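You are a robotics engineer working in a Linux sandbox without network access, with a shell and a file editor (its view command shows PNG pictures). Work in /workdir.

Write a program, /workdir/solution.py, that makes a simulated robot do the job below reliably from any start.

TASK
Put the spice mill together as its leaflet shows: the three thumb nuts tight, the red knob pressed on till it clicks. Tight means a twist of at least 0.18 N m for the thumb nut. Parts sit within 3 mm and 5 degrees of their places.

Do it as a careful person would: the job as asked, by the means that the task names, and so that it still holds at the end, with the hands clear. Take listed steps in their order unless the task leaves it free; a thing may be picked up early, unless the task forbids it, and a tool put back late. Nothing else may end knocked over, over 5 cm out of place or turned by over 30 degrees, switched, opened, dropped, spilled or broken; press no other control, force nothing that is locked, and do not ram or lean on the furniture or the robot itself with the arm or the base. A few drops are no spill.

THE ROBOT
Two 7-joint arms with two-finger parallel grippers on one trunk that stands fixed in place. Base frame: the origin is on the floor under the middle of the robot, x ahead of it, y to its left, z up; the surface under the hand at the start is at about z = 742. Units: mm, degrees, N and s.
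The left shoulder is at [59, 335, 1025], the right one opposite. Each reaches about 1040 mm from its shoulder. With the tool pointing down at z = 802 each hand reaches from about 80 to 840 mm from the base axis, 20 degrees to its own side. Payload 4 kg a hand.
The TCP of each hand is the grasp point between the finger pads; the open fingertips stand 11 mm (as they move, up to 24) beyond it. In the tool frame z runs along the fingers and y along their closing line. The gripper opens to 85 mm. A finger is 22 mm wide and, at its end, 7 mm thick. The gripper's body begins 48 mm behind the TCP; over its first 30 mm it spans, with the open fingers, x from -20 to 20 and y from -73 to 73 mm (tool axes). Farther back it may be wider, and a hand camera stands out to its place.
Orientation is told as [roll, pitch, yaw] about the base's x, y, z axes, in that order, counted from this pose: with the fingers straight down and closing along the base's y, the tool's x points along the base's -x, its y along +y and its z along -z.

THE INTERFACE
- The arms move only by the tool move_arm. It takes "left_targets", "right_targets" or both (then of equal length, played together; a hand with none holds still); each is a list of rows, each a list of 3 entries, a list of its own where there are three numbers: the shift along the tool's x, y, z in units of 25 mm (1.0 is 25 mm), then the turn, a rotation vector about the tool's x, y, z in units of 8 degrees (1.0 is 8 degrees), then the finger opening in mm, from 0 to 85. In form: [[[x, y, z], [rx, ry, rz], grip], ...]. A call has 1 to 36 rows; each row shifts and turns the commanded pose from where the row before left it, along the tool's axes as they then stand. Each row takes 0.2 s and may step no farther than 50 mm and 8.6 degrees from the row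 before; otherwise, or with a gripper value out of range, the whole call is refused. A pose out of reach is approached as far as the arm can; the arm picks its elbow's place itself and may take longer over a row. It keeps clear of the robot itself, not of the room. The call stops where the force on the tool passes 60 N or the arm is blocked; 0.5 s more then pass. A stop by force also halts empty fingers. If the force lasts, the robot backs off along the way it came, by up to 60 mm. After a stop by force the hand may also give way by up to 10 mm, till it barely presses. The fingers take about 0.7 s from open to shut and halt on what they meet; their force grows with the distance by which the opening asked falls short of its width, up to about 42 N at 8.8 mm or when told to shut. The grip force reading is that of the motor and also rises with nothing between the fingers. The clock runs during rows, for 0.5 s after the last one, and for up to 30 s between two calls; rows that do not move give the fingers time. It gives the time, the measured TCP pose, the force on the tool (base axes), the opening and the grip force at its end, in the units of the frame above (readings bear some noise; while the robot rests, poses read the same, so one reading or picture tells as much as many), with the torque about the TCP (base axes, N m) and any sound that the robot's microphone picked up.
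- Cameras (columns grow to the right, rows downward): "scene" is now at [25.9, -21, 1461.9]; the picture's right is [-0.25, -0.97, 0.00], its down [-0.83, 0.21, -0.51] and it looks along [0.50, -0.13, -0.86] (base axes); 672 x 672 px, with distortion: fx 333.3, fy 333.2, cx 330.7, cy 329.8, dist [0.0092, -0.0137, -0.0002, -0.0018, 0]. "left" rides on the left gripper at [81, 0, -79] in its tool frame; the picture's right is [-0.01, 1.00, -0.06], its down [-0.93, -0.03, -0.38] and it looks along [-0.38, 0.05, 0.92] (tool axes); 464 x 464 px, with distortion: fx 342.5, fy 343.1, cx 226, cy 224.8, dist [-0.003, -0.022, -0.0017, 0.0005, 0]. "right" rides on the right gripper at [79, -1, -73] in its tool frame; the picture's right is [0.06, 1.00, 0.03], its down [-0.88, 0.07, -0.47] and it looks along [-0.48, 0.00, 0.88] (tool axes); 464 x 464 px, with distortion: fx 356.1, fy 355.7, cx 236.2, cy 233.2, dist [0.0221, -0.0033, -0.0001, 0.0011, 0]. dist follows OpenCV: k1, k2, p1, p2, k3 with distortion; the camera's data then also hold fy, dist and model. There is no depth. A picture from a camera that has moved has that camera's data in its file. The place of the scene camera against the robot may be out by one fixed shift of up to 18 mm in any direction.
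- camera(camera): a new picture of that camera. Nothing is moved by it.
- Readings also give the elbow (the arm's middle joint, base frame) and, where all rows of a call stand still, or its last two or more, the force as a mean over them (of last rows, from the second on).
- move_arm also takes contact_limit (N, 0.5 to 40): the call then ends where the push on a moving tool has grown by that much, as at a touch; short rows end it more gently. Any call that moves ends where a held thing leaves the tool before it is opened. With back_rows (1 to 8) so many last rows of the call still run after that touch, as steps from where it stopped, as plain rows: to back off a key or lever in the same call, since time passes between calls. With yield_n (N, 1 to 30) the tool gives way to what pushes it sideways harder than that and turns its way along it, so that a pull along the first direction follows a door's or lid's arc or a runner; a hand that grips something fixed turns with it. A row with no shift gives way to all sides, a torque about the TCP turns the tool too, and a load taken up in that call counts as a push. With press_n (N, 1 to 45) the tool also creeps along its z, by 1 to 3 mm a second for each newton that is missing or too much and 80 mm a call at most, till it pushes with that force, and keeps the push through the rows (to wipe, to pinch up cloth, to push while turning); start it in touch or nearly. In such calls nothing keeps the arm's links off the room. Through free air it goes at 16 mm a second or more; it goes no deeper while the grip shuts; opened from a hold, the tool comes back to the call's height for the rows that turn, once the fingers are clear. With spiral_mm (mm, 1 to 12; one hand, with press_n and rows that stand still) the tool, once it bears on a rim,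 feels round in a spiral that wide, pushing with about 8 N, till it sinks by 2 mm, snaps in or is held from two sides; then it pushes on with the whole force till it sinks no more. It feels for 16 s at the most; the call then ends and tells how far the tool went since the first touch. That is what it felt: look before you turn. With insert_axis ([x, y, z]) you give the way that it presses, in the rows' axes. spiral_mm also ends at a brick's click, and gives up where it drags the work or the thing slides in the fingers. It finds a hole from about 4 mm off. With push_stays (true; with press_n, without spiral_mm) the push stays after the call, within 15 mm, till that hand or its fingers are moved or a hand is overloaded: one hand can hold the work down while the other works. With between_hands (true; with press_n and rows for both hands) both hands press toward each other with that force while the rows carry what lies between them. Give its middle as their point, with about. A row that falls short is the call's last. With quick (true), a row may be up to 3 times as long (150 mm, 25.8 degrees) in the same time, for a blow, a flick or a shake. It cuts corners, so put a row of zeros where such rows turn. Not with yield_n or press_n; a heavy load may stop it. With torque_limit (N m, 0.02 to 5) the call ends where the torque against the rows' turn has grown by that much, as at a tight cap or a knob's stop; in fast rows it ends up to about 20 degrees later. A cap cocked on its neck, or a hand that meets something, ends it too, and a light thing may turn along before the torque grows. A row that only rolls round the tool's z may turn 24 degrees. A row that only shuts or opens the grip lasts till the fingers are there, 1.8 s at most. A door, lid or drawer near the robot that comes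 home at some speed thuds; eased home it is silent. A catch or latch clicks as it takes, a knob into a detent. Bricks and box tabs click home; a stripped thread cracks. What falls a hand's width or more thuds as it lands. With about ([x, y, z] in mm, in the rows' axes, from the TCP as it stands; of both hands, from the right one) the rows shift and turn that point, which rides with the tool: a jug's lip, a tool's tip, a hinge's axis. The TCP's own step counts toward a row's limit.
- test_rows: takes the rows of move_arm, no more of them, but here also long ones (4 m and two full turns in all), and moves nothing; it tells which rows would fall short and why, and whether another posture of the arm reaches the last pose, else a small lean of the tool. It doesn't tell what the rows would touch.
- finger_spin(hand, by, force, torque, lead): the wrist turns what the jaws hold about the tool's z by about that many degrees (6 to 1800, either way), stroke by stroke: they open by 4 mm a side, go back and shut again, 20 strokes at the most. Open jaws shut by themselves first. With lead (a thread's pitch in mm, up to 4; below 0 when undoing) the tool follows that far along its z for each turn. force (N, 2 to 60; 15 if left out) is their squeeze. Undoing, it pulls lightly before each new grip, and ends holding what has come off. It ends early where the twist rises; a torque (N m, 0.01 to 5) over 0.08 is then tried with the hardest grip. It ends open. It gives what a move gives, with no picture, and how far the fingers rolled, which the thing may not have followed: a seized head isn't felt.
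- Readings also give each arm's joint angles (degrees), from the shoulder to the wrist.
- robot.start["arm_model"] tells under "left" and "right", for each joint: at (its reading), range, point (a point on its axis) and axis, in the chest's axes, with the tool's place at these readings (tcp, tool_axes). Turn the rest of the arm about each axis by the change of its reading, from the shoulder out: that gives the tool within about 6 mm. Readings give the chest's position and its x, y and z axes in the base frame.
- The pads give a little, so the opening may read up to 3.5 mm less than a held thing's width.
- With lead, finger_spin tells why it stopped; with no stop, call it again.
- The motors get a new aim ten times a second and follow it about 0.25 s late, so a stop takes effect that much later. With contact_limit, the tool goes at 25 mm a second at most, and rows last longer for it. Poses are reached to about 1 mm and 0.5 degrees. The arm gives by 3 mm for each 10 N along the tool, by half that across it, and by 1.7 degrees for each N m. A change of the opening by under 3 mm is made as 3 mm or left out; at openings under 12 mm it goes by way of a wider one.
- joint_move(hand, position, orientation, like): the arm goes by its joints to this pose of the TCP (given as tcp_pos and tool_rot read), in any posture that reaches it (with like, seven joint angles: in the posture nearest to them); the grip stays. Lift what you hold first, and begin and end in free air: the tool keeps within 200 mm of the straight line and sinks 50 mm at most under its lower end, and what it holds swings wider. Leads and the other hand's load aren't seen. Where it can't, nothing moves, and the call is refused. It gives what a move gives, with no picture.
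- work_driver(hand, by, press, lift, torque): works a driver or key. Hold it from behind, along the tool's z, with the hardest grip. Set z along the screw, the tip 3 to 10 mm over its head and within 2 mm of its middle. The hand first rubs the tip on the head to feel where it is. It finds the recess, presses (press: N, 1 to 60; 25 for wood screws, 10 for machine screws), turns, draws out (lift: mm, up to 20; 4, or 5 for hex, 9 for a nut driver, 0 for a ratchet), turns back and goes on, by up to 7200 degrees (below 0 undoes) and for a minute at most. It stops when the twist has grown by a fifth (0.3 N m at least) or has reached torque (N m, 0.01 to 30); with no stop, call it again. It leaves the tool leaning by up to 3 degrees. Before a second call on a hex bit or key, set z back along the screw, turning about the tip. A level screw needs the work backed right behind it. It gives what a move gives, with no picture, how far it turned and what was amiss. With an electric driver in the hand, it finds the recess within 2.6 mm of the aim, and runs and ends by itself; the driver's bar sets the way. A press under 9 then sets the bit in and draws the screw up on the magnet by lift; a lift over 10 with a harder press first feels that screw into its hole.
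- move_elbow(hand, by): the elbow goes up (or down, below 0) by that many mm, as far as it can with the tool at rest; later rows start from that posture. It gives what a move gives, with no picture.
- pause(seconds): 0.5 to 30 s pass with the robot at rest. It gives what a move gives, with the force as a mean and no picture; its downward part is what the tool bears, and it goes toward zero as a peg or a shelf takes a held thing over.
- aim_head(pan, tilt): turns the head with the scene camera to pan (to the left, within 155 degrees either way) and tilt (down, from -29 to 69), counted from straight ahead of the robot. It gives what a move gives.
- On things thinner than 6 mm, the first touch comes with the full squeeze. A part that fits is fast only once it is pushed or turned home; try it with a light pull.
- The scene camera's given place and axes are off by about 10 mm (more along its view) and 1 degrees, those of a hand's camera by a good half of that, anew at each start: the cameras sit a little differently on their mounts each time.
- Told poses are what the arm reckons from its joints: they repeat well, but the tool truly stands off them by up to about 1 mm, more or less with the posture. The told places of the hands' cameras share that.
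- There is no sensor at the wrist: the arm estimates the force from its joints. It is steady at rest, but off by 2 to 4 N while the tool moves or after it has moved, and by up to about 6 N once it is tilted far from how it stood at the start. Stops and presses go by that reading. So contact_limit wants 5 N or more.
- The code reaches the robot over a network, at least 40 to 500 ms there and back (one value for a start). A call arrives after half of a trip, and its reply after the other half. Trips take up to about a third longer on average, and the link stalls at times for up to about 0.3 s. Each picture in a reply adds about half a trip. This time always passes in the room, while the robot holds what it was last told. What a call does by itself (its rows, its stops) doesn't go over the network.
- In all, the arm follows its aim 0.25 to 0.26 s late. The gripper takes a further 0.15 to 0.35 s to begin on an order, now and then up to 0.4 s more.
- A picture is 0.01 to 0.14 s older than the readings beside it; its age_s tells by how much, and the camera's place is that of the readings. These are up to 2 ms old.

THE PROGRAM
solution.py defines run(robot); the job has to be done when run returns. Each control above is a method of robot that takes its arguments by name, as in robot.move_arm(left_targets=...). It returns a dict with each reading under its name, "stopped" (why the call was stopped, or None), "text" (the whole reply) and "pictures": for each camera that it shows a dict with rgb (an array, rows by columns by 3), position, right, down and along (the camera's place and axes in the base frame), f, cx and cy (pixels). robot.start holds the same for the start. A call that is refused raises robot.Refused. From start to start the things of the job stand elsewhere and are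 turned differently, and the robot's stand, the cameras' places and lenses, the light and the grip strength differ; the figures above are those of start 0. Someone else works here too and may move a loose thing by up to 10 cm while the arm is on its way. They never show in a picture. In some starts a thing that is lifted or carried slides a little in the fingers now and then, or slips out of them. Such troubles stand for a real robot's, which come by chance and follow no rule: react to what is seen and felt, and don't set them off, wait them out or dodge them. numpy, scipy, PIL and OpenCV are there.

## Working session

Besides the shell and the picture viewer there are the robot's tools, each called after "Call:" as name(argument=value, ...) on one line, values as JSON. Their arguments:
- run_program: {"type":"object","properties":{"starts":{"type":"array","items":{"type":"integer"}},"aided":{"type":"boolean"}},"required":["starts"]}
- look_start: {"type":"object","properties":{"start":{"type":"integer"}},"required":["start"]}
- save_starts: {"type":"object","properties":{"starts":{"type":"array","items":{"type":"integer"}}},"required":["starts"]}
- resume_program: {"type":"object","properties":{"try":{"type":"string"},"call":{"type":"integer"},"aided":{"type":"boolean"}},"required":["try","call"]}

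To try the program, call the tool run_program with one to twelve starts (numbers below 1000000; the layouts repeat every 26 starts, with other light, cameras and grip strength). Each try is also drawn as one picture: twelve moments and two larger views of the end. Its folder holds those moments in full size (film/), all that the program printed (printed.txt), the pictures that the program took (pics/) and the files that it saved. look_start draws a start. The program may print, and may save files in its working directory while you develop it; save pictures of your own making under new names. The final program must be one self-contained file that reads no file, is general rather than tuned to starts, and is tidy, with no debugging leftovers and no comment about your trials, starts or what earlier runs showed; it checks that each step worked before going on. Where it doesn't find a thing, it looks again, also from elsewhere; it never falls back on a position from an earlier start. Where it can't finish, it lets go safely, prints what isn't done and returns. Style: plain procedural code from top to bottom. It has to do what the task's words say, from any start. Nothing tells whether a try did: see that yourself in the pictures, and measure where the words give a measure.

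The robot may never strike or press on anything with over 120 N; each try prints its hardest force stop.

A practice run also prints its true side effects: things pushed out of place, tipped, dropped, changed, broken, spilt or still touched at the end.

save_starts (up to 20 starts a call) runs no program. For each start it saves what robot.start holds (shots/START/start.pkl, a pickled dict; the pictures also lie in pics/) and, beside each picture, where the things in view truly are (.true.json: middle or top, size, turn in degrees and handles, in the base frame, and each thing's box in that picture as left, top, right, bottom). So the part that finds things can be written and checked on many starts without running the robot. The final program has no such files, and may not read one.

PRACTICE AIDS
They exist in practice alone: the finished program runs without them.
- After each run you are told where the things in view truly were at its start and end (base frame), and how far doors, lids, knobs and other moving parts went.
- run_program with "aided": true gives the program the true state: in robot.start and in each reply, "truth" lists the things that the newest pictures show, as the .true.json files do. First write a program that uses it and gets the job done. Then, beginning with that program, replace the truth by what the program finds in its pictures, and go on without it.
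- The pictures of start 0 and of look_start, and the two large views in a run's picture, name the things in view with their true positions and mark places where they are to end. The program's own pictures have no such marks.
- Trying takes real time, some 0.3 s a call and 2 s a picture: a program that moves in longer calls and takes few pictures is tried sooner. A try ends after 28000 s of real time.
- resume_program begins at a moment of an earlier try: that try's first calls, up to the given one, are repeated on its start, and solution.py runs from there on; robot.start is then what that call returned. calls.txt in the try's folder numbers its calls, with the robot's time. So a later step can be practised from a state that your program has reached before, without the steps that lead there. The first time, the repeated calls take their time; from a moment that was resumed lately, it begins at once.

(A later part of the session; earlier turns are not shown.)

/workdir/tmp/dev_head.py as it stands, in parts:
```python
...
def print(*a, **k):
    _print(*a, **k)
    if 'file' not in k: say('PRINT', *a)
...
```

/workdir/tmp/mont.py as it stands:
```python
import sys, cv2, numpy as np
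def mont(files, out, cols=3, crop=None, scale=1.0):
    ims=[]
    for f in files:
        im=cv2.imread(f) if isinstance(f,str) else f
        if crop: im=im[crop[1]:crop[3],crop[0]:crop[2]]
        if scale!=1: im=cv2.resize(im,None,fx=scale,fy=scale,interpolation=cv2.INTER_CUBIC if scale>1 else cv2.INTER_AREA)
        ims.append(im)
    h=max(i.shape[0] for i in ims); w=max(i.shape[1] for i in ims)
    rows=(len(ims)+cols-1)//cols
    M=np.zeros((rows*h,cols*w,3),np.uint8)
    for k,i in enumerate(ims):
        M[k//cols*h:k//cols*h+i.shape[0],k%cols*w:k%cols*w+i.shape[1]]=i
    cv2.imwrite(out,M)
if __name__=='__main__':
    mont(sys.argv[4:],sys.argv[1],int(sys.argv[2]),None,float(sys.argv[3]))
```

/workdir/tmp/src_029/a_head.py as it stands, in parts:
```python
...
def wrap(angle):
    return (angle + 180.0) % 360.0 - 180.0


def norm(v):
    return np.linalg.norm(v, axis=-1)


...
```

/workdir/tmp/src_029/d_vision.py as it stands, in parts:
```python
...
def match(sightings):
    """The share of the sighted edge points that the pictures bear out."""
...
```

View /workdir/tmp/m.png

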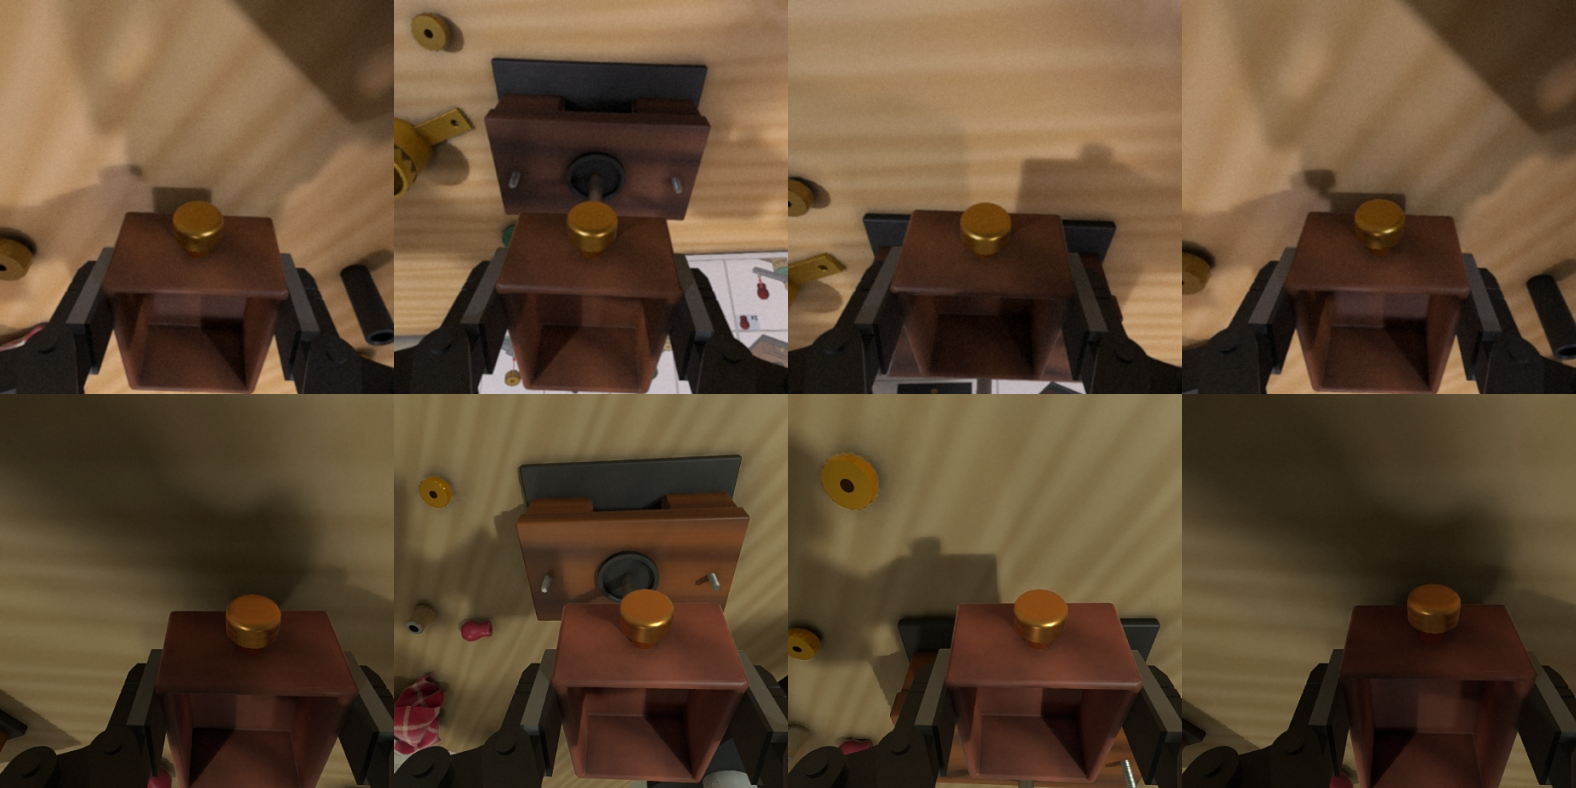

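```bash
cd /workdir && cat > tmp/t15.py <<'EOF'
exec(open('/workdir/tmp/lib.py').read())
import re
for run in sorted(glob.glob('runs/02[6-9]_*')+glob.glob('runs/033_*')):
    prev=None
    for l in open(run+'/joints.txt'):
        m=re.match(r'(\d+) (\w+) (\w) \[(.*?)\] \[(.*?)\] .* open (\S+) (\S+) F \[.*?\] (\w+) \[(.*?)\] tilt (\S+) yaw (\S+)',l)
        if not m or float(m[7])<15 or m[8]=='body': prev=None if (m or 'open 8' in l) else prev; continue
        cur=dict(n=int(m[1]),p=np.array(m[9].split(),float),tilt=float(m[10]),yaw=wrap(float(m[11])-float(m[5].split()[2])),kind=m[8],z=float(m[4].split()[2]),rot=m[5],o=float(m[6]))
        if prev and prev['kind']==cur['kind'] and cur['n']-prev['n']<5 and (norm(cur['p']-prev['p'])>1.9 or abs(cur['tilt']-prev['tilt'])>1.5 or abs(wrap(cur['yaw']-prev['yaw']))>2.5) and cur['tilt']<30 and prev['tilt']<30 and abs(cur['o']-prev['o'])<4:
            print(run[5:],cur['n'],cur['kind'],'dp',cur['p']-prev['p'],'tilt',prev['tilt'],cur['tilt'],'dyaw',wrap(cur['yaw']-prev['yaw']),'z',prev['z'],cur['z'],'rot',cur['rot'])
        prev=cur
EOF
python3 tmp/t15.py | cut -c1-150 | head -70
```

```text
026_start0 79 cover dp [0.3 1.  2.9] tilt 0.0 1.0 dyaw -1.0 z 806.0 800.0 rot   0   0 180
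026_start1 160 ring dp [-0.2 -0.2  0.4] tilt 1.0 5.0 dyaw 1.0 z 829.0 826.0 rot   0  28 169
026_start1 176 cone dp [-0.1  0.6  0.1] tilt 0.0 1.0 dyaw 3.0 z 808.0 966.0 rot   0  28 170
026_start10 214 cone dp [ 1.1  0.  -0.4] tilt 0.0 1.0 dyaw -5.0 z 813.0 978.0 rot  0 28 79
026_start10 224 cone dp [-0.3 -0.5  0.2] tilt 1.0 1.0 dyaw -4.0 z 936.0 846.0 rot  0 28 79
026_start10 281 hopper dp [ 0.7 -0.2 -0.5] tilt 0.0 2.0 dyaw 0.0 z 951.0 860.0 rot   0  28 154
026_start10 494 cover dp [-0.3  0.3  0.2] tilt 0.0 3.0 dyaw 0.0 z 930.0 899.0 rot   0  10 109
026_start5 167 ring dp [ 0.4 -0.2  0.4] tilt 1.0 6.0 dyaw -1.0 z 846.0 843.0 rot   0  28 -96
026_start5 399 nut dp [ 0.2 -0.2 -1.6] tilt 0.0 0.0 dyaw -4.0 z 852.0 851.0 rot   -1    0 -112
026_start6 157 drawer dp [-0.4  0.   1.2] tilt 0.0 3.0 dyaw 0.0 z 795.0 953.0 rot    0   12 -180
026_start7 143 drawer dp [ 1.7 -1.1 -0.5] tilt 0.0 3.0 dyaw -1.0 z 769.0 786.0 rot  -3 -10  36
026_start7 144 drawer dp [-1.1 -0.4 -0.4] tilt 3.0 0.0 dyaw 1.0 z 786.0 786.0 rot   0 -12  21
026_start7 164 drawer dp [-1.2  1.4  1.4] tilt 0.0 0.0 dyaw 0.0 z 790.0 939.0 rot    0  -12 -103
027_start0 205 cone dp [0.2 0.8 0.2] tilt 0.0 0.0 dyaw -4.0 z 813.0 978.0 rot    0   28 -154
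027_start0 244 sleeve dp [-0.3 -0.2  0. ] tilt 0.0 1.0 dyaw 9.0 z 971.0 940.0 rot    0   28 -155
027_start0 351 nut dp [-0.6 -0.3  1.9] tilt 0.0 0.0 dyaw 0.0 z 800.0 890.0 rot   0   0 -79
027_start11 93 drawer dp [ 0.9  0.6 16.8] tilt 0.0 11.0 dyaw 0.0 z 798.0 958.0 rot   0 -12 -94
027_start11 95 drawer dp [-0.4  0.  -0.9] tilt 11.0 9.0 dyaw 0.0 z 958.0 846.0 rot   0 -12 -94
027_start11 97 drawer dp [-0.3  0.2 -0.3] tilt 9.0 7.0 dyaw 0.0 z 846.0 799.0 rot   0 -12 -94
027_start11 98 drawer dp [-2.3 -0.8 -3.7] tilt 7.0 3.0 dyaw 1.0 z 799.0 787.0 rot   0 -12 -94
027_start11 110 drawer dp [1.1 0.6 0.4] tilt 6.0 0.0 dyaw 0.0 z 800.0 780.0 rot  0 -6 56
027_start11 501 crank dp [-0.1  0.   2.8] tilt 0.0 4.0 dyaw 0.0 z 794.0 966.0 rot   0   0 178
027_start3 153 ring dp [0.9 1.3 1.6] tilt 0.0 0.0 dyaw 0.0 z 797.0 971.0 rot   0  28 -72
027_start3 416 cover dp [-0.2  0.9 -0.6] tilt 0.0 5.0 dyaw -1.0 z 934.0 901.0 rot  0 10 78
027_start4 409 cover dp [-0.1  0.3  0.2] tilt 0.0 6.0 dyaw -2.0 z 930.0 906.0 rot  0 10 93
027_start4 412 cover dp [ 1.8 -0.1 -1. ] tilt 6.0 4.0 dyaw -1.0 z 903.0 896.0 rot  0 10 93
027_start4 415 cover dp [-0.1 -0.3 -1. ] tilt 4.0 0.0 dyaw 0.0 z 892.0 886.0 rot  0 10 94
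027_start6 150 drawer dp [0.4 0.  1.3] tilt 0.0 2.0 dyaw 0.0 z 795.0 955.0 rot    0   12 -178
027_start8 480 cover dp [0.5 0.1 0.6] tilt 1.0 3.0 dyaw -1.0 z 951.0 905.0 rot    0   11 -128
028_start1 175 cone dp [1.2 0.8 0.2] tilt 0.0 1.0 dyaw 3.0 z 809.0 965.0 rot    0   28 -101
028_start1 179 cone dp [-1.6  0.2  3.2] tilt 1.0 1.0 dyaw 3.0 z 960.0 930.0 rot    0   28 -101
028_start1 468 crank dp [-0.3 -0.8  3.3] tilt 0.0 3.0 dyaw 0.0 z 794.0 951.0 rot 0 0 4
028_start10 181 ring dp [-0.3  1.2  0.4] tilt 1.0 5.0 dyaw 0.0 z 838.0 835.0 rot    0   28 -101
028_start10 195 cone dp [1.5 0.3 0.5] tilt 0.0 0.0 dyaw -3.0 z 813.0 981.0 rot    0   28 -102
028_start10 435 cover dp [-0.3  0.2 -1. ] tilt 0.0 4.0 dyaw 1.0 z 929.0 904.0 rot    0   11 -162
028_start10 484 nut dp [ 0.4  0.6 -0.2] tilt 0.0 0.0 dyaw -6.0 z 958.0 928.0 rot    0    0 -131
028_start12 349 hopper dp [-1.8  0.2 -0.1] tilt 1.0 3.0 dyaw -1.0 z 883.0 875.0 rot   0  28 161
028_start12 578 cover dp [-1.  -0.5  0.2] tilt 0.0 8.0 dyaw -1.0 z 948.0 917.0 rot   0  10 161
028_start12 579 cover dp [ 0.4  0.6 -0.2] tilt 8.0 6.0 dyaw -2.0 z 917.0 906.0 rot  -1  10 161
028_start4 238 nut dp [ 0.6 -0.2  0.7] tilt 0.0 0.0 dyaw 3.0 z 844.0 844.0 rot   0   0 148
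028_start4 399 cover dp [-1.4  0.5 -1.1] tilt 1.0 8.0 dyaw -2.0 z 930.0 898.0 rot  0 10 94
028_start4 401 cover dp [0.4 0.3 0.1] tilt 8.0 2.0 dyaw 0.0 z 897.0 897.0 rot -1 11 93
028_start5 348 nut dp [-1.6  1.   0.6] tilt 0.0 1.0 dyaw 0.0 z 806.0 900.0 rot    0    0 -112
028_start6 190 cone dp [-1.5  0.2  0. ] tilt 0.0 1.0 dyaw -5.0 z 938.0 870.0 rot   0  28 153
028_start6 333 nut dp [-0.5 -0.3  2.7] tilt 0.0 0.0 dyaw 4.0 z 791.0 913.0 rot  0  0 93
028_start6 346 nut dp [ 0.5 -0.6 -1.9] tilt 0.0 0.0 dyaw -1.0 z 839.0 837.0 rot  0  0 94
028_start6 413 cover dp [ 0.5 -0.1  3.6] tilt 0.0 1.0 dyaw -1.0 z 799.0 793.0 rot   0   0 150
028_start6 435 cover dp [ 0.2  0.1 -0.5] tilt 0.0 7.0 dyaw 1.0 z 930.0 903.0 rot    0   10 -178
028_start6 436 cover dp [0.2 0.  0.1] tilt 7.0 5.0 dyaw 0.0 z 903.0 886.0 rot    0   10 -179
028_start6 633 knob dp [-0.1 -0.8 -0.7] tilt 0.0 0.0 dyaw -8.0 z 805.0 977.0 rot    0   12 -178
028_start7 206 sleeve dp [-0.3 -1.9  0.9] tilt 0.0 0.0 dyaw 0.0 z 801.0 966.0 rot   0  28 107
028_start7 480 nut dp [ 0.1  0.8 -0.4] tilt 1.0 0.0 dyaw -3.0 z 907.0 902.0 rot    1    1 -103
029_start27 82 nut dp [2.1 0.5 0.1] tilt 0.0 0.0 dyaw 0.0 z 796.0 793.0 rot   0   0 165
029_start27 160 ring dp [1.5 1.8 0.9] tilt 0.0 0.0 dyaw 0.0 z 799.0 957.0 rot    0   28 -175
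029_start27 252 hopper dp [ 1.7 -0.5 -1.9] tilt 0.0 4.0 dyaw -1.0 z 866.0 854.0 rot   -4   28 -100
029_start27 380 nut dp [-2.  -0.8 -0.4] tilt 0.0 0.0 dyaw 0.0 z 798.0 795.0 rot    0   15 -100
029_start28 250 nut dp [ 0.8  0.8 -0.3] tilt 0.0 0.0 dyaw -4.0 z 845.0 836.0 rot  0  0 -4
029_start28 401 cover dp [-0.9 -0.2 -1. ] tilt 1.0 11.0 dyaw 0.0 z 933.0 900.0 rot   0  10 -94
029_start28 402 cover dp [1.  0.4 0.4] tilt 11.0 6.0 dyaw 0.0 z 900.0 888.0 rot   0  10 -94
029_start29 85 crank dp [-1.1 -0.7  2.7] tilt 0.0 3.0 dyaw 0.0 z 791.0 788.0 rot    0    0 -164
029_start29 345 nut dp [ 0.  -0.4  0.2] tilt 1.0 0.0 dyaw 3.0 z 848.0 840.0 rot    0    0 -176
029_start29 425 cover dp [0.1 0.1 0.6] tilt 0.0 0.0 dyaw -5.0 z 802.0 975.0 rot   0  10 124
029_start29 436 cover dp [ 0.3 -0.7 -0.6] tilt 0.0 5.0 dyaw 0.0 z 934.0 902.0 rot   0  10 123
029_start29 439 cover dp [ 1.2 -0.6 -1. ] tilt 6.0 0.0 dyaw 0.0 z 895.0 886.0 rot   1  10 124
029_start31 347 nut dp [0.7 0.2 0.2] tilt 0.0 0.0 dyaw -4.0 z 859.0 852.0 rot    0    0 -111
029_start36 142 drawer dp [1.6 0.2 1.5] tilt 0.0 0.0 dyaw 0.0 z 782.0 782.0 rot   0 -12 165
029_start36 173 ring dp [-2.1 -0.9  2.1] tilt 0.0 3.0 dyaw 0.0 z 926.0 842.0 rot   0  28 150
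029_start36 174 ring dp [-0.3  0.9 -0.6] tilt 3.0 8.0 dyaw 0.0 z 842.0 839.0 rot   0  28 150
029_start36 176 ring dp [ 1.7 -1.1 -1.2] tilt 8.0 0.0 dyaw 0.0 z 839.0 834.0 rot   0  29 149
033_start13 109 drawer dp [1.8 0.3 3.6] tilt 0.0 4.0 dyaw 0.0 z 798.0 951.0 rot    1  -12 -132
```

```bash
cd /workdir && wc -l src/*.py && cat src/a_head.py src/b_shapes.py src/c_motion.py
```

```text
   99 src/a_head.py
  144 src/b_shapes.py
  137 src/c_motion.py
  173 src/d_vision.py
  203 src/e_search.py
   45 src/f_calibrate.py
  253 src/g_room.py
  316 src/h_handling.py
  400 src/i_steps.py
   73 src/j_run.py
 1843 total
"""Assemble the spice mill in the leaflet's order.

Things are found by fitting edge models of them to the hand cameras' pictures. Lengths are in mm,
angles in degrees, and a pose is a 4 x 4 matrix in the base frame.
"""
import functools
import itertools
from types import SimpleNamespace

import cv2
import numpy as np
from scipy.fft import fft2, ifft2
from scipy.spatial.transform import Rotation

HANDS = ('left', 'right')
SIDE = {'left': 1, 'right': -1}
UP = np.array([0.0, 0.0, 1.0])

now = SimpleNamespace()


class GiveUp(Exception):
    """The job cannot be carried on."""


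class Setback(Exception):
    """A step went wrong and may be tried again."""


# ---------------------------------------------------------------- poses

def wrap(angle):
    return (angle + 180.0) % 360.0 - 180.0


def norm(v):
    return np.linalg.norm(v, axis=-1)


def unit(v):
    return v / (norm(v)[..., None] + 1e-9)


def bearing(v):
    return np.degrees(np.arctan2(v[1], v[0]))


def angle_between(a, b):
    return float(np.degrees(np.arccos(np.clip(unit(a) @ unit(b), -1, 1))))


def turn(vector):
    return Rotation.from_rotvec(np.radians(vector)).as_matrix()


def turn_vector(R):
    return np.degrees(Rotation.from_matrix(R).as_rotvec())


def pose(p=(0, 0, 0), R=np.eye(3)):
    T = np.eye(4)
    T[:3, :3], T[:3, 3] = R, p
    return T


def inverse(T):
    return pose(-T[:3, 3] @ T[:3, :3], T[:3, :3].T)


def apply(T, points):
    return np.asarray(points, float) @ T[:3, :3].T + T[:3, 3]


def shifted(T, by):
    return pose(T[:3, 3] + by, T[:3, :3])


def turned_about(T, point, vector):
    R = turn(vector)
    return pose(point + R @ (T[:3, 3] - point), R @ T[:3, :3])


def between(A, B, share):
    swing = turn_vector(B[:3, :3] @ A[:3, :3].T)
    return pose(A[:3, 3] + share * (B[:3, 3] - A[:3, 3]), turn(share * swing) @ A[:3, :3])


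def apart(A, B):
    return norm(A[:3, 3] - B[:3, 3]), norm(turn_vector(A[:3, :3].T @ B[:3, :3]))


def hand_axes(heading, lean=0.0, roll=0.0):
    """Fingers down, the camera on the side `heading`; `lean` swings the fingers toward that side."""
    return Rotation.from_euler('xyz', [roll, lean, heading + 180], degrees=True).as_matrix() * [-1, 1, -1]


def swing_onto(a, b):
    """The shortest turn that takes direction a to direction b."""
    return unit(np.cross(a, b)) * angle_between(a, b)


# ---------------------------------------------------------------- shapes
# A shape is a set of solids with points along their edges; a point is a row of place and direction.

def box(x0, x1, y0, y1, z0, z1):
    hull = np.array(list(itertools.product((x0, x1), (y0, y1), (z0, z1))), float)
    return SimpleNamespace(low=hull.min(0), high=hull.max(0), hull=hull, frame=np.eye(4), profile=None)


def lathed(profile, rims, bore=0.0, frame=np.eye(4)):
    """A round solid from (radius, height) pairs; `rims` lists those that are sharp edges."""
    profile = np.array(profile, float)
    r = profile[:, 0].max()
    return SimpleNamespace(low=np.array([-r, -r, profile[0, 1]]), high=np.array([r, r, profile[-1, 1]]),
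                           hull=np.vstack([circle(*ring, frame)[:, :3] for ring in profile]),
                           frame=frame, profile=profile, rims=rims, bore=bore)


def line(a, b, gap=2.0):
    a, b = np.array(a, float), np.array(b, float)
    count = int(np.clip(norm(b - a) / gap, 2, 24))
    return np.hstack([np.linspace(a, b, count + 2)[1:-1], np.tile(unit(b - a), (count, 1))])


def circle(r, z, frame=np.eye(4)):
    t = np.linspace(0, 2 * np.pi, int(np.clip(np.pi * r, 16, 60)), endpoint=False)
    points = apply(frame, np.c_[r * np.cos(t), r * np.sin(t), z + 0 * t])
    return np.hstack([points, np.c_[-np.sin(t), np.cos(t), 0 * t] @ frame[:3, :3].T])


def rectangle(x0, x1, y0, y1, z):
    corners = [(x0, y0, z), (x1, y0, z), (x1, y1, z), (x0, y1, z)]
    return np.vstack([line(corners[i - 1], corners[i]) for i in range(4)])


def shape(solids, marks=()):
    edges, flanks, bends = list(marks), [], []
    for s in solids:
        if s.profile is None:
            (x0, y0, z0), (x1, y1, z1) = s.low, s.high
            edges += [rectangle(x0, x1, y0, y1, z) for z in (z0, z1)]
            edges += [line((x, y, z0), (x, y, z1)) for x in (x0, x1) for y in (y0, y1)]
            continue
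        edges += [circle(*s.profile[i], s.frame) for i in s.rims]
        edges += [circle(s.bore, z, s.frame) for z in (s.low[2], s.high[2]) if s.bore]
        for a, b in zip(s.profile, s.profile[1:]):
            flanks += [[*apply(s.frame, (0, 0, z)), *s.frame[:3, 2], r, dr / dz]
                       for r, z, _, dr, dz, _ in line([*a, 0], [*b, 0]) if dz > 0.3]
        for i in set(range(1, len(s.profile) - 1)) - set(s.rims):
            ring, axis = circle(*s.profile[i], s.frame), s.frame[:3, 2]
            faces = [dz * np.cross(ring[:, 3:], axis) - dr * axis for dr, dz in np.diff(s.profile[i - 1:i + 2], axis=0)]
            bends += list(np.hstack([ring, *faces]))
    hull = np.vstack([s.hull for s in solids])
    middle = (hull.min(0) + hull.max(0)) / 2
    return SimpleNamespace(solids=solids, hull=hull, middle=middle, radius=norm(hull - middle).max(),
                           edges=np.vstack(edges), flanks=np.reshape(flanks, (-1, 8)),
                           bends=np.reshape(bends, (-1, 12)))


def peg(x, r, z0, z1):
    return lathed([(r, z0), (r, z1)], [1], frame=pose((x, 0, 0)))


# The mill at its usual size. The body's origin is under the spindle and its drawer opens toward -y.
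LEDGE, DECK, SPINDLE_TOP, STUD_X, STUD_TOP, PIN_X, PIN_TOP = 7.3, 61.1, 153.5, 67.0, 78.5, 80.3, 21.5
DRAWER_PULL = lathed([(7.7, 7), (7.7, 15.6)], [0, 1], frame=pose((0, -40.7, 17.5), turn((90, 0, 0))))
SHAPES = {
    'body': shape([box(-90, 90, -75, 55, 0, LEDGE), box(-82.6, -30.6, -47.5, 47.5, LEDGE, 44),
                   box(30.6, 82.6, -47.5, 47.5, LEDGE, 44), box(-30.6, 30.6, 36, 47.5, LEDGE, 44),
                   box(-84.7, 84.7, -49.7, 49.7, 44, DECK), lathed([(24.9, DECK), (24.9, 67.1)], [0, 1], 21.2),
                   peg(0, 5, DECK, 131.3), box(-3.3, 3.3, -3.3, 3.3, 131.3, 140.7), peg(0, 2.9, 140.7, SPINDLE_TOP),
                   peg(STUD_X, 2.9, DECK, STUD_TOP), peg(-STUD_X, 2.9, DECK, STUD_TOP)]),
    'drawer': shape([box(-28.6, 28.6, -40.7, 40.7, 0, 33.4)] + [DRAWER_PULL] * 4,  # only its pull tells its front
                    [rectangle(-25.6, 25.6, -37.7, 37.7, 33.4)]),
    'ring': shape([lathed([(19.9, 0), (19.9, 17.8)], [0, 1], 15.9)]),
    'cone': shape([lathed([(13.3, 0), (13.3, 5), (9.8, 18.6), (9.8, 29.8)], [0, 3], 5.4)]),
    'sleeve': shape([lathed([(7.9, 0), (7.9, 39.4)], [0, 1], 5.65)]),
    'hopper': shape([lathed([(29.3, 0), (29.3, 54.8)], [0, 1], 26.2),
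                     box(28, 77.7, -10.8, 10.8, 0, 4.7), box(-77.7, -28, -10.8, 10.8, 0, 4.7)],
                    [circle(3.7, 4.7, pose((x, 0, 0))) for x in (-STUD_X, STUD_X)]),
    'cover': shape([lathed([(25, 0), (25, 5), (29.5, 5), (29.5, 8), (14, 9), (14, 18.4)], [2, 3, 4, 5], 8.4)]),
    'crank': shape([box(-10.8, 10.8, -10.8, 10.8, 0, 9.4), box(10.8, 89.5, -6.6, 6.6, 0, 7.3),
                    peg(PIN_X, 2.8, 7.3, PIN_TOP)], [rectangle(-4.07, 4.07, -4.07, 4.07, 9.4)]),
    'nut': shape([lathed([(8, 0), (8, 4.5), (12.6, 4.5), (12.6, 12.9), (12, 13.7)], [2, 4], 3.15)]),
    'knob': shape([lathed([(9.4, 0), (8.6, 9.1), (12, 17.4), (12.9, 25.3), (10.4, 29.6), (8.8, 32.5)], [0, 5])],
                  [circle(3.6, 0)]),
}


def fingertip(opening):
    """How far the fingertips stand beyond the TCP."""
    return np.sqrt(56.8 ** 2 - (opening / 2 - 5.4) ** 2) - 32.04


def finger_solids(opening):
    y, z = opening / 2, fingertip(opening)
    return [solid for s in (1, -1) for solid in (
        box(-11, 11, s * y, s * (y + 7.5), z - 38, z),
        box(-8, 8, s * y, s * (y + 15), z - 45, z - 6),
        box(-19.5, 19.5, s * (y + 0.5), s * (y + 14), z - 62, z - 38),
        box(-14, 14, s * (y + 0.5), s * (y + 32), z - 62, z - 43))]


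def finger_shape(opening):
    """The edges of the pads that a hand camera sees against the table."""
    y, z = opening / 2, fingertip(opening)
    edges = [edge for s in (1, -1) for edge in (
        line((-11, s * y, z - 36), (-11, s * y, z - 6), 3), line((-6, s * y, z), (6, s * y, z)),
        line((9.3, s * y, z - 1.2), (9.3, s * (y + 7), z - 1.2), 1))]
    return SimpleNamespace(solids=[], edges=np.vstack(edges), flanks=np.zeros((0, 8)), bends=np.zeros((0, 12)))


def outline(form, eye):
    """The edge points of a shape together with those where its round flanks turn away from the eye."""
    centre, axis, r, slope = np.split(form.flanks, [3, 6, 7], axis=1)
    height = ((eye - centre) * axis).sum(1, keepdims=True)
    toward = eye - centre - height * axis
    cos = (r + slope * height) / (norm(toward)[:, None] + 1e-9)
    facing = ((eye - form.bends[:, None, :3]) * form.bends[:, 6:].reshape(-1, 2, 3)).sum(2)
    points = [form.edges, form.bends[facing.prod(1) < 0, :6]]
    for side in (1, -1):
        out = cos * unit(toward) + side * np.sqrt(np.maximum(0, 1 - cos ** 2)) * np.cross(axis, unit(toward))
        points.append(np.hstack([centre + r * out, axis + slope * out])[abs(cos[:, 0]) < 0.9])
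    return np.vstack(points)


def hidden(points, eye, solids, skin):
    """Which points lie behind the solids, these being taken as thinner by `skin`."""
    behind = np.zeros(len(points), bool)
    for s in solids:
        start, ray = (points - s.frame[:3, 3]) @ s.frame[:3, :3], (eye - points) @ s.frame[:3, :3] + 1e-9
        a, b = (s.low + skin - start) / ray, (s.high - skin - start) / ray
        enter, leave = np.maximum(np.minimum(a, b).max(1), 0), np.minimum(np.maximum(a, b).min(1), 1)
        hit = enter < leave
        if s.profile is not None and hit.any():
            start, ray, enter, leave = start[hit], ray[hit], enter[hit], leave[hit]
            shares = np.r_[0.01, 0.03, np.linspace(0.07, 0.99, 14)]
            inside = start[:, None] + ray[:, None] * (enter[:, None] + np.outer(leave - enter, shares))[..., None]
            r = np.hypot(inside[..., 0], inside[..., 1])
            wall = np.interp(inside[..., 2], s.profile[:, 1], s.profile[:, 0])
            hit[hit] = ((r < wall - skin) & (r >= (s.bore and s.bore + skin))).any(1)
        behind |= hit
    return behind


# ---------------------------------------------------------------- the arms

UPPER_ARM, FOREARM, WRIST_TO_TCP = 420.7, 314.4, 309.5
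FULL_STRETCH = 718.0


def shoulder(hand):
    return np.array([59.0, 335.0 * SIDE[hand], 1025.0])


def stretch(hand, T):
    """From the shoulder to the wrist."""
    return T[:3, 3] - WRIST_TO_TCP * T[:3, 2] - shoulder(hand)


def posture(hand, T):
    """The joint angles at which the arm takes this pose with its elbow up."""
    span = stretch(hand, T)
    length, way = norm(span), unit(span)
    along = min((UPPER_ARM ** 2 - FOREARM ** 2 + length ** 2) / (2 * length), UPPER_ARM)
    upper_arm = along * way + np.sqrt(UPPER_ARM ** 2 - along ** 2) * unit(UP - way[2] * way)
    forearm, ahead = unit(span - upper_arm), unit(span * [1, 1, 0])
    across, fingers = np.array([-ahead[1], ahead[0], 0]), T[:3, 2]
    under = forearm[2] * ahead - (forearm @ ahead) * UP
    return np.array([-SIDE[hand] * bearing(span), bearing((upper_arm[2], upper_arm @ ahead)), 0,
                     angle_between(upper_arm, forearm), SIDE[hand] * bearing((fingers @ under, fingers @ across)),
                     angle_between(forearm, fingers), -SIDE[hand] * bearing(forearm @ T[:3, :3])])


def strain(hand, T):
    """Zero for an easy pose, more toward the joints' limits, infinite beyond them."""
    length, (_, upper_arm, _, _, _, bend, twist) = norm(stretch(hand, T)), posture(hand, T)
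    if not (280 < length < FULL_STRETCH and 16 < bend < 110 and abs(twist) < 163):
        return np.inf
    return (max(0, length - 640) / 60 + max(0, 340 - length) / 60 + max(0, 12 - upper_arm) / 6
            + max(0, 35 - bend) / 15 + max(0, bend - 95) / 15 + max(0, abs(twist) - 110) / 50)


def within_reach(hand, T):
    """The pose, leant about its TCP if the arm is too short for it."""
    for _ in range(50):
        if norm(stretch(hand, T)) < FULL_STRETCH - 2:
            break
        T = turned_about(T, T[:3, 3], unit(np.cross(T[:3, 2], T[:3, 3] - shoulder(hand))))
    return T


def reading(hand, name):
    return np.array(now.reply[f'{hand}_{name}'], float)


def tool(hand):
    roll, pitch, yaw = reading(hand, 'tool_rot')
    return pose(reading(hand, 'tcp_pos'), hand_axes(yaw - 180, pitch, roll))


def play(hand, path, rest=0, **options):
    """Send the tool through the poses of `path`; a number in it is a new opening. Returns why it was stopped."""
    path = [*path, *[None] * rest]
    for first in range(0, len(path), 36):
        rows, aim = [], now.aim[hand]
        for entry in path[first:first + 36]:
            step = np.eye(4)
            if np.ndim(entry):
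                step, aim = inverse(aim) @ entry, entry
            elif entry is not None:
                now.grip[hand] = float(np.clip(entry, 0, 85))
            rows.append([(step[:3, 3] / 25).tolist(), (turn_vector(step[:3, :3]) / 8).tolist(), now.grip[hand]])
        now.reply = now.robot.move_arm(**{hand + '_targets': rows}, **options)
        gap, twist = apart(aim, tool(hand))
        followed = gap < 6 and twist < 2.5 and not now.reply['stopped'] and 'press_n' not in options
        now.aim[hand] = between(aim, tool(hand), 0.5 if followed else 1.0)
        if now.reply['stopped'] or ((gap > 15 or twist > 6) and 'press_n' not in options):
            return now.reply['stopped'] or 'out of reach'
    return None


def elbow_drift(hand):
    """The elbow drifts aside as the hand moves, which would in time run a joint into its stop."""
    return abs(reading(hand, 'joint angles')[2])


def raise_elbow(hand):
    highest = shoulder(hand)[2] + UPPER_ARM * np.cos(np.radians(posture(hand, tool(hand))[1]))
    sag = highest - reading(hand, 'elbow')[2]
    if 25 < elbow_drift(hand) < 90 and sag > 8:
        now.reply = now.robot.move_elbow(hand=hand, by=float(min(sag + 10, 200)))


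def unwind(hand, T):
    """Go to this pose by the joints, ending with the elbow up."""
    angles = Rotation.from_matrix(T[:3, :3] * [-1, 1, -1]).as_euler('xyz', degrees=True)
    now.reply = now.robot.joint_move(hand=hand, position=T[:3, 3].tolist(), orientation=angles.tolist(),
                                     like=posture(hand, T).tolist())
    now.aim[hand] = tool(hand)


def line_path(A, B, step):
    gap, twist = apart(A, B)
    count = int(max(1, np.ceil(gap / step), np.ceil(twist / 8)))
    return [between(A, B, (i + 1) / count) for i in range(count)]


def straight(hand, T, step=20.0, **options):
    return play(hand, line_path(now.aim[hand], T, step), **options)


def set_grip(hand, opening):
    play(hand, [opening])


def settle(hand, T, point=(0, 0, 0), tolerance=0.35):
    """Correct the pose till `point` (tool frame) lies sideways within the tolerance of where T puts it."""
    for attempt in range(8):
        miss = apply(T, point) - apply(tool(hand), point)
        if norm(miss[:2]) < tolerance * (1 + attempt / 8) and abs(miss[2]) < 0.9 and apart(T, tool(hand))[1] < 0.6:
            return
        straight(hand, T, 5)


def swing_path(hand, A, B, step):
    """From A to B, twisting the wrist the way round that stays inside its range."""
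    tilts = [swing_onto(-UP, T[:3, 2]) for T in (A, B)]
    start, end = [bearing(turn(-tilt) @ T[:3, 0]) for tilt, T in zip(tilts, (A, B))]

    def at(share, spin):
        R = turn(tilts[0] + share * (tilts[1] - tilts[0])) @ hand_axes(start + share * spin)
        return within_reach(hand, pose(A[:3, 3] + share * (B[:3, 3] - A[:3, 3]), R))

    spin = wrap(end - start)
    twists = [reading(hand, 'joint angles')[6]] + [posture(hand, at(share, spin))[6] for share in np.linspace(0, 1, 12)]
    spin += SIDE[hand] * 360 * np.round(np.unwrap(twists, period=360)[-1] / 360)
    count = int(max(1, np.ceil(apart(A, B)[0] / step), np.ceil(np.hypot(spin, norm(tilts[1] - tilts[0])) / 7.5)))
    marks = [A] + [at((i + 1) / count, spin) for i in range(count)]
    return [T for a, b in zip(marks, marks[1:]) for T in line_path(a, b, 45)]
```

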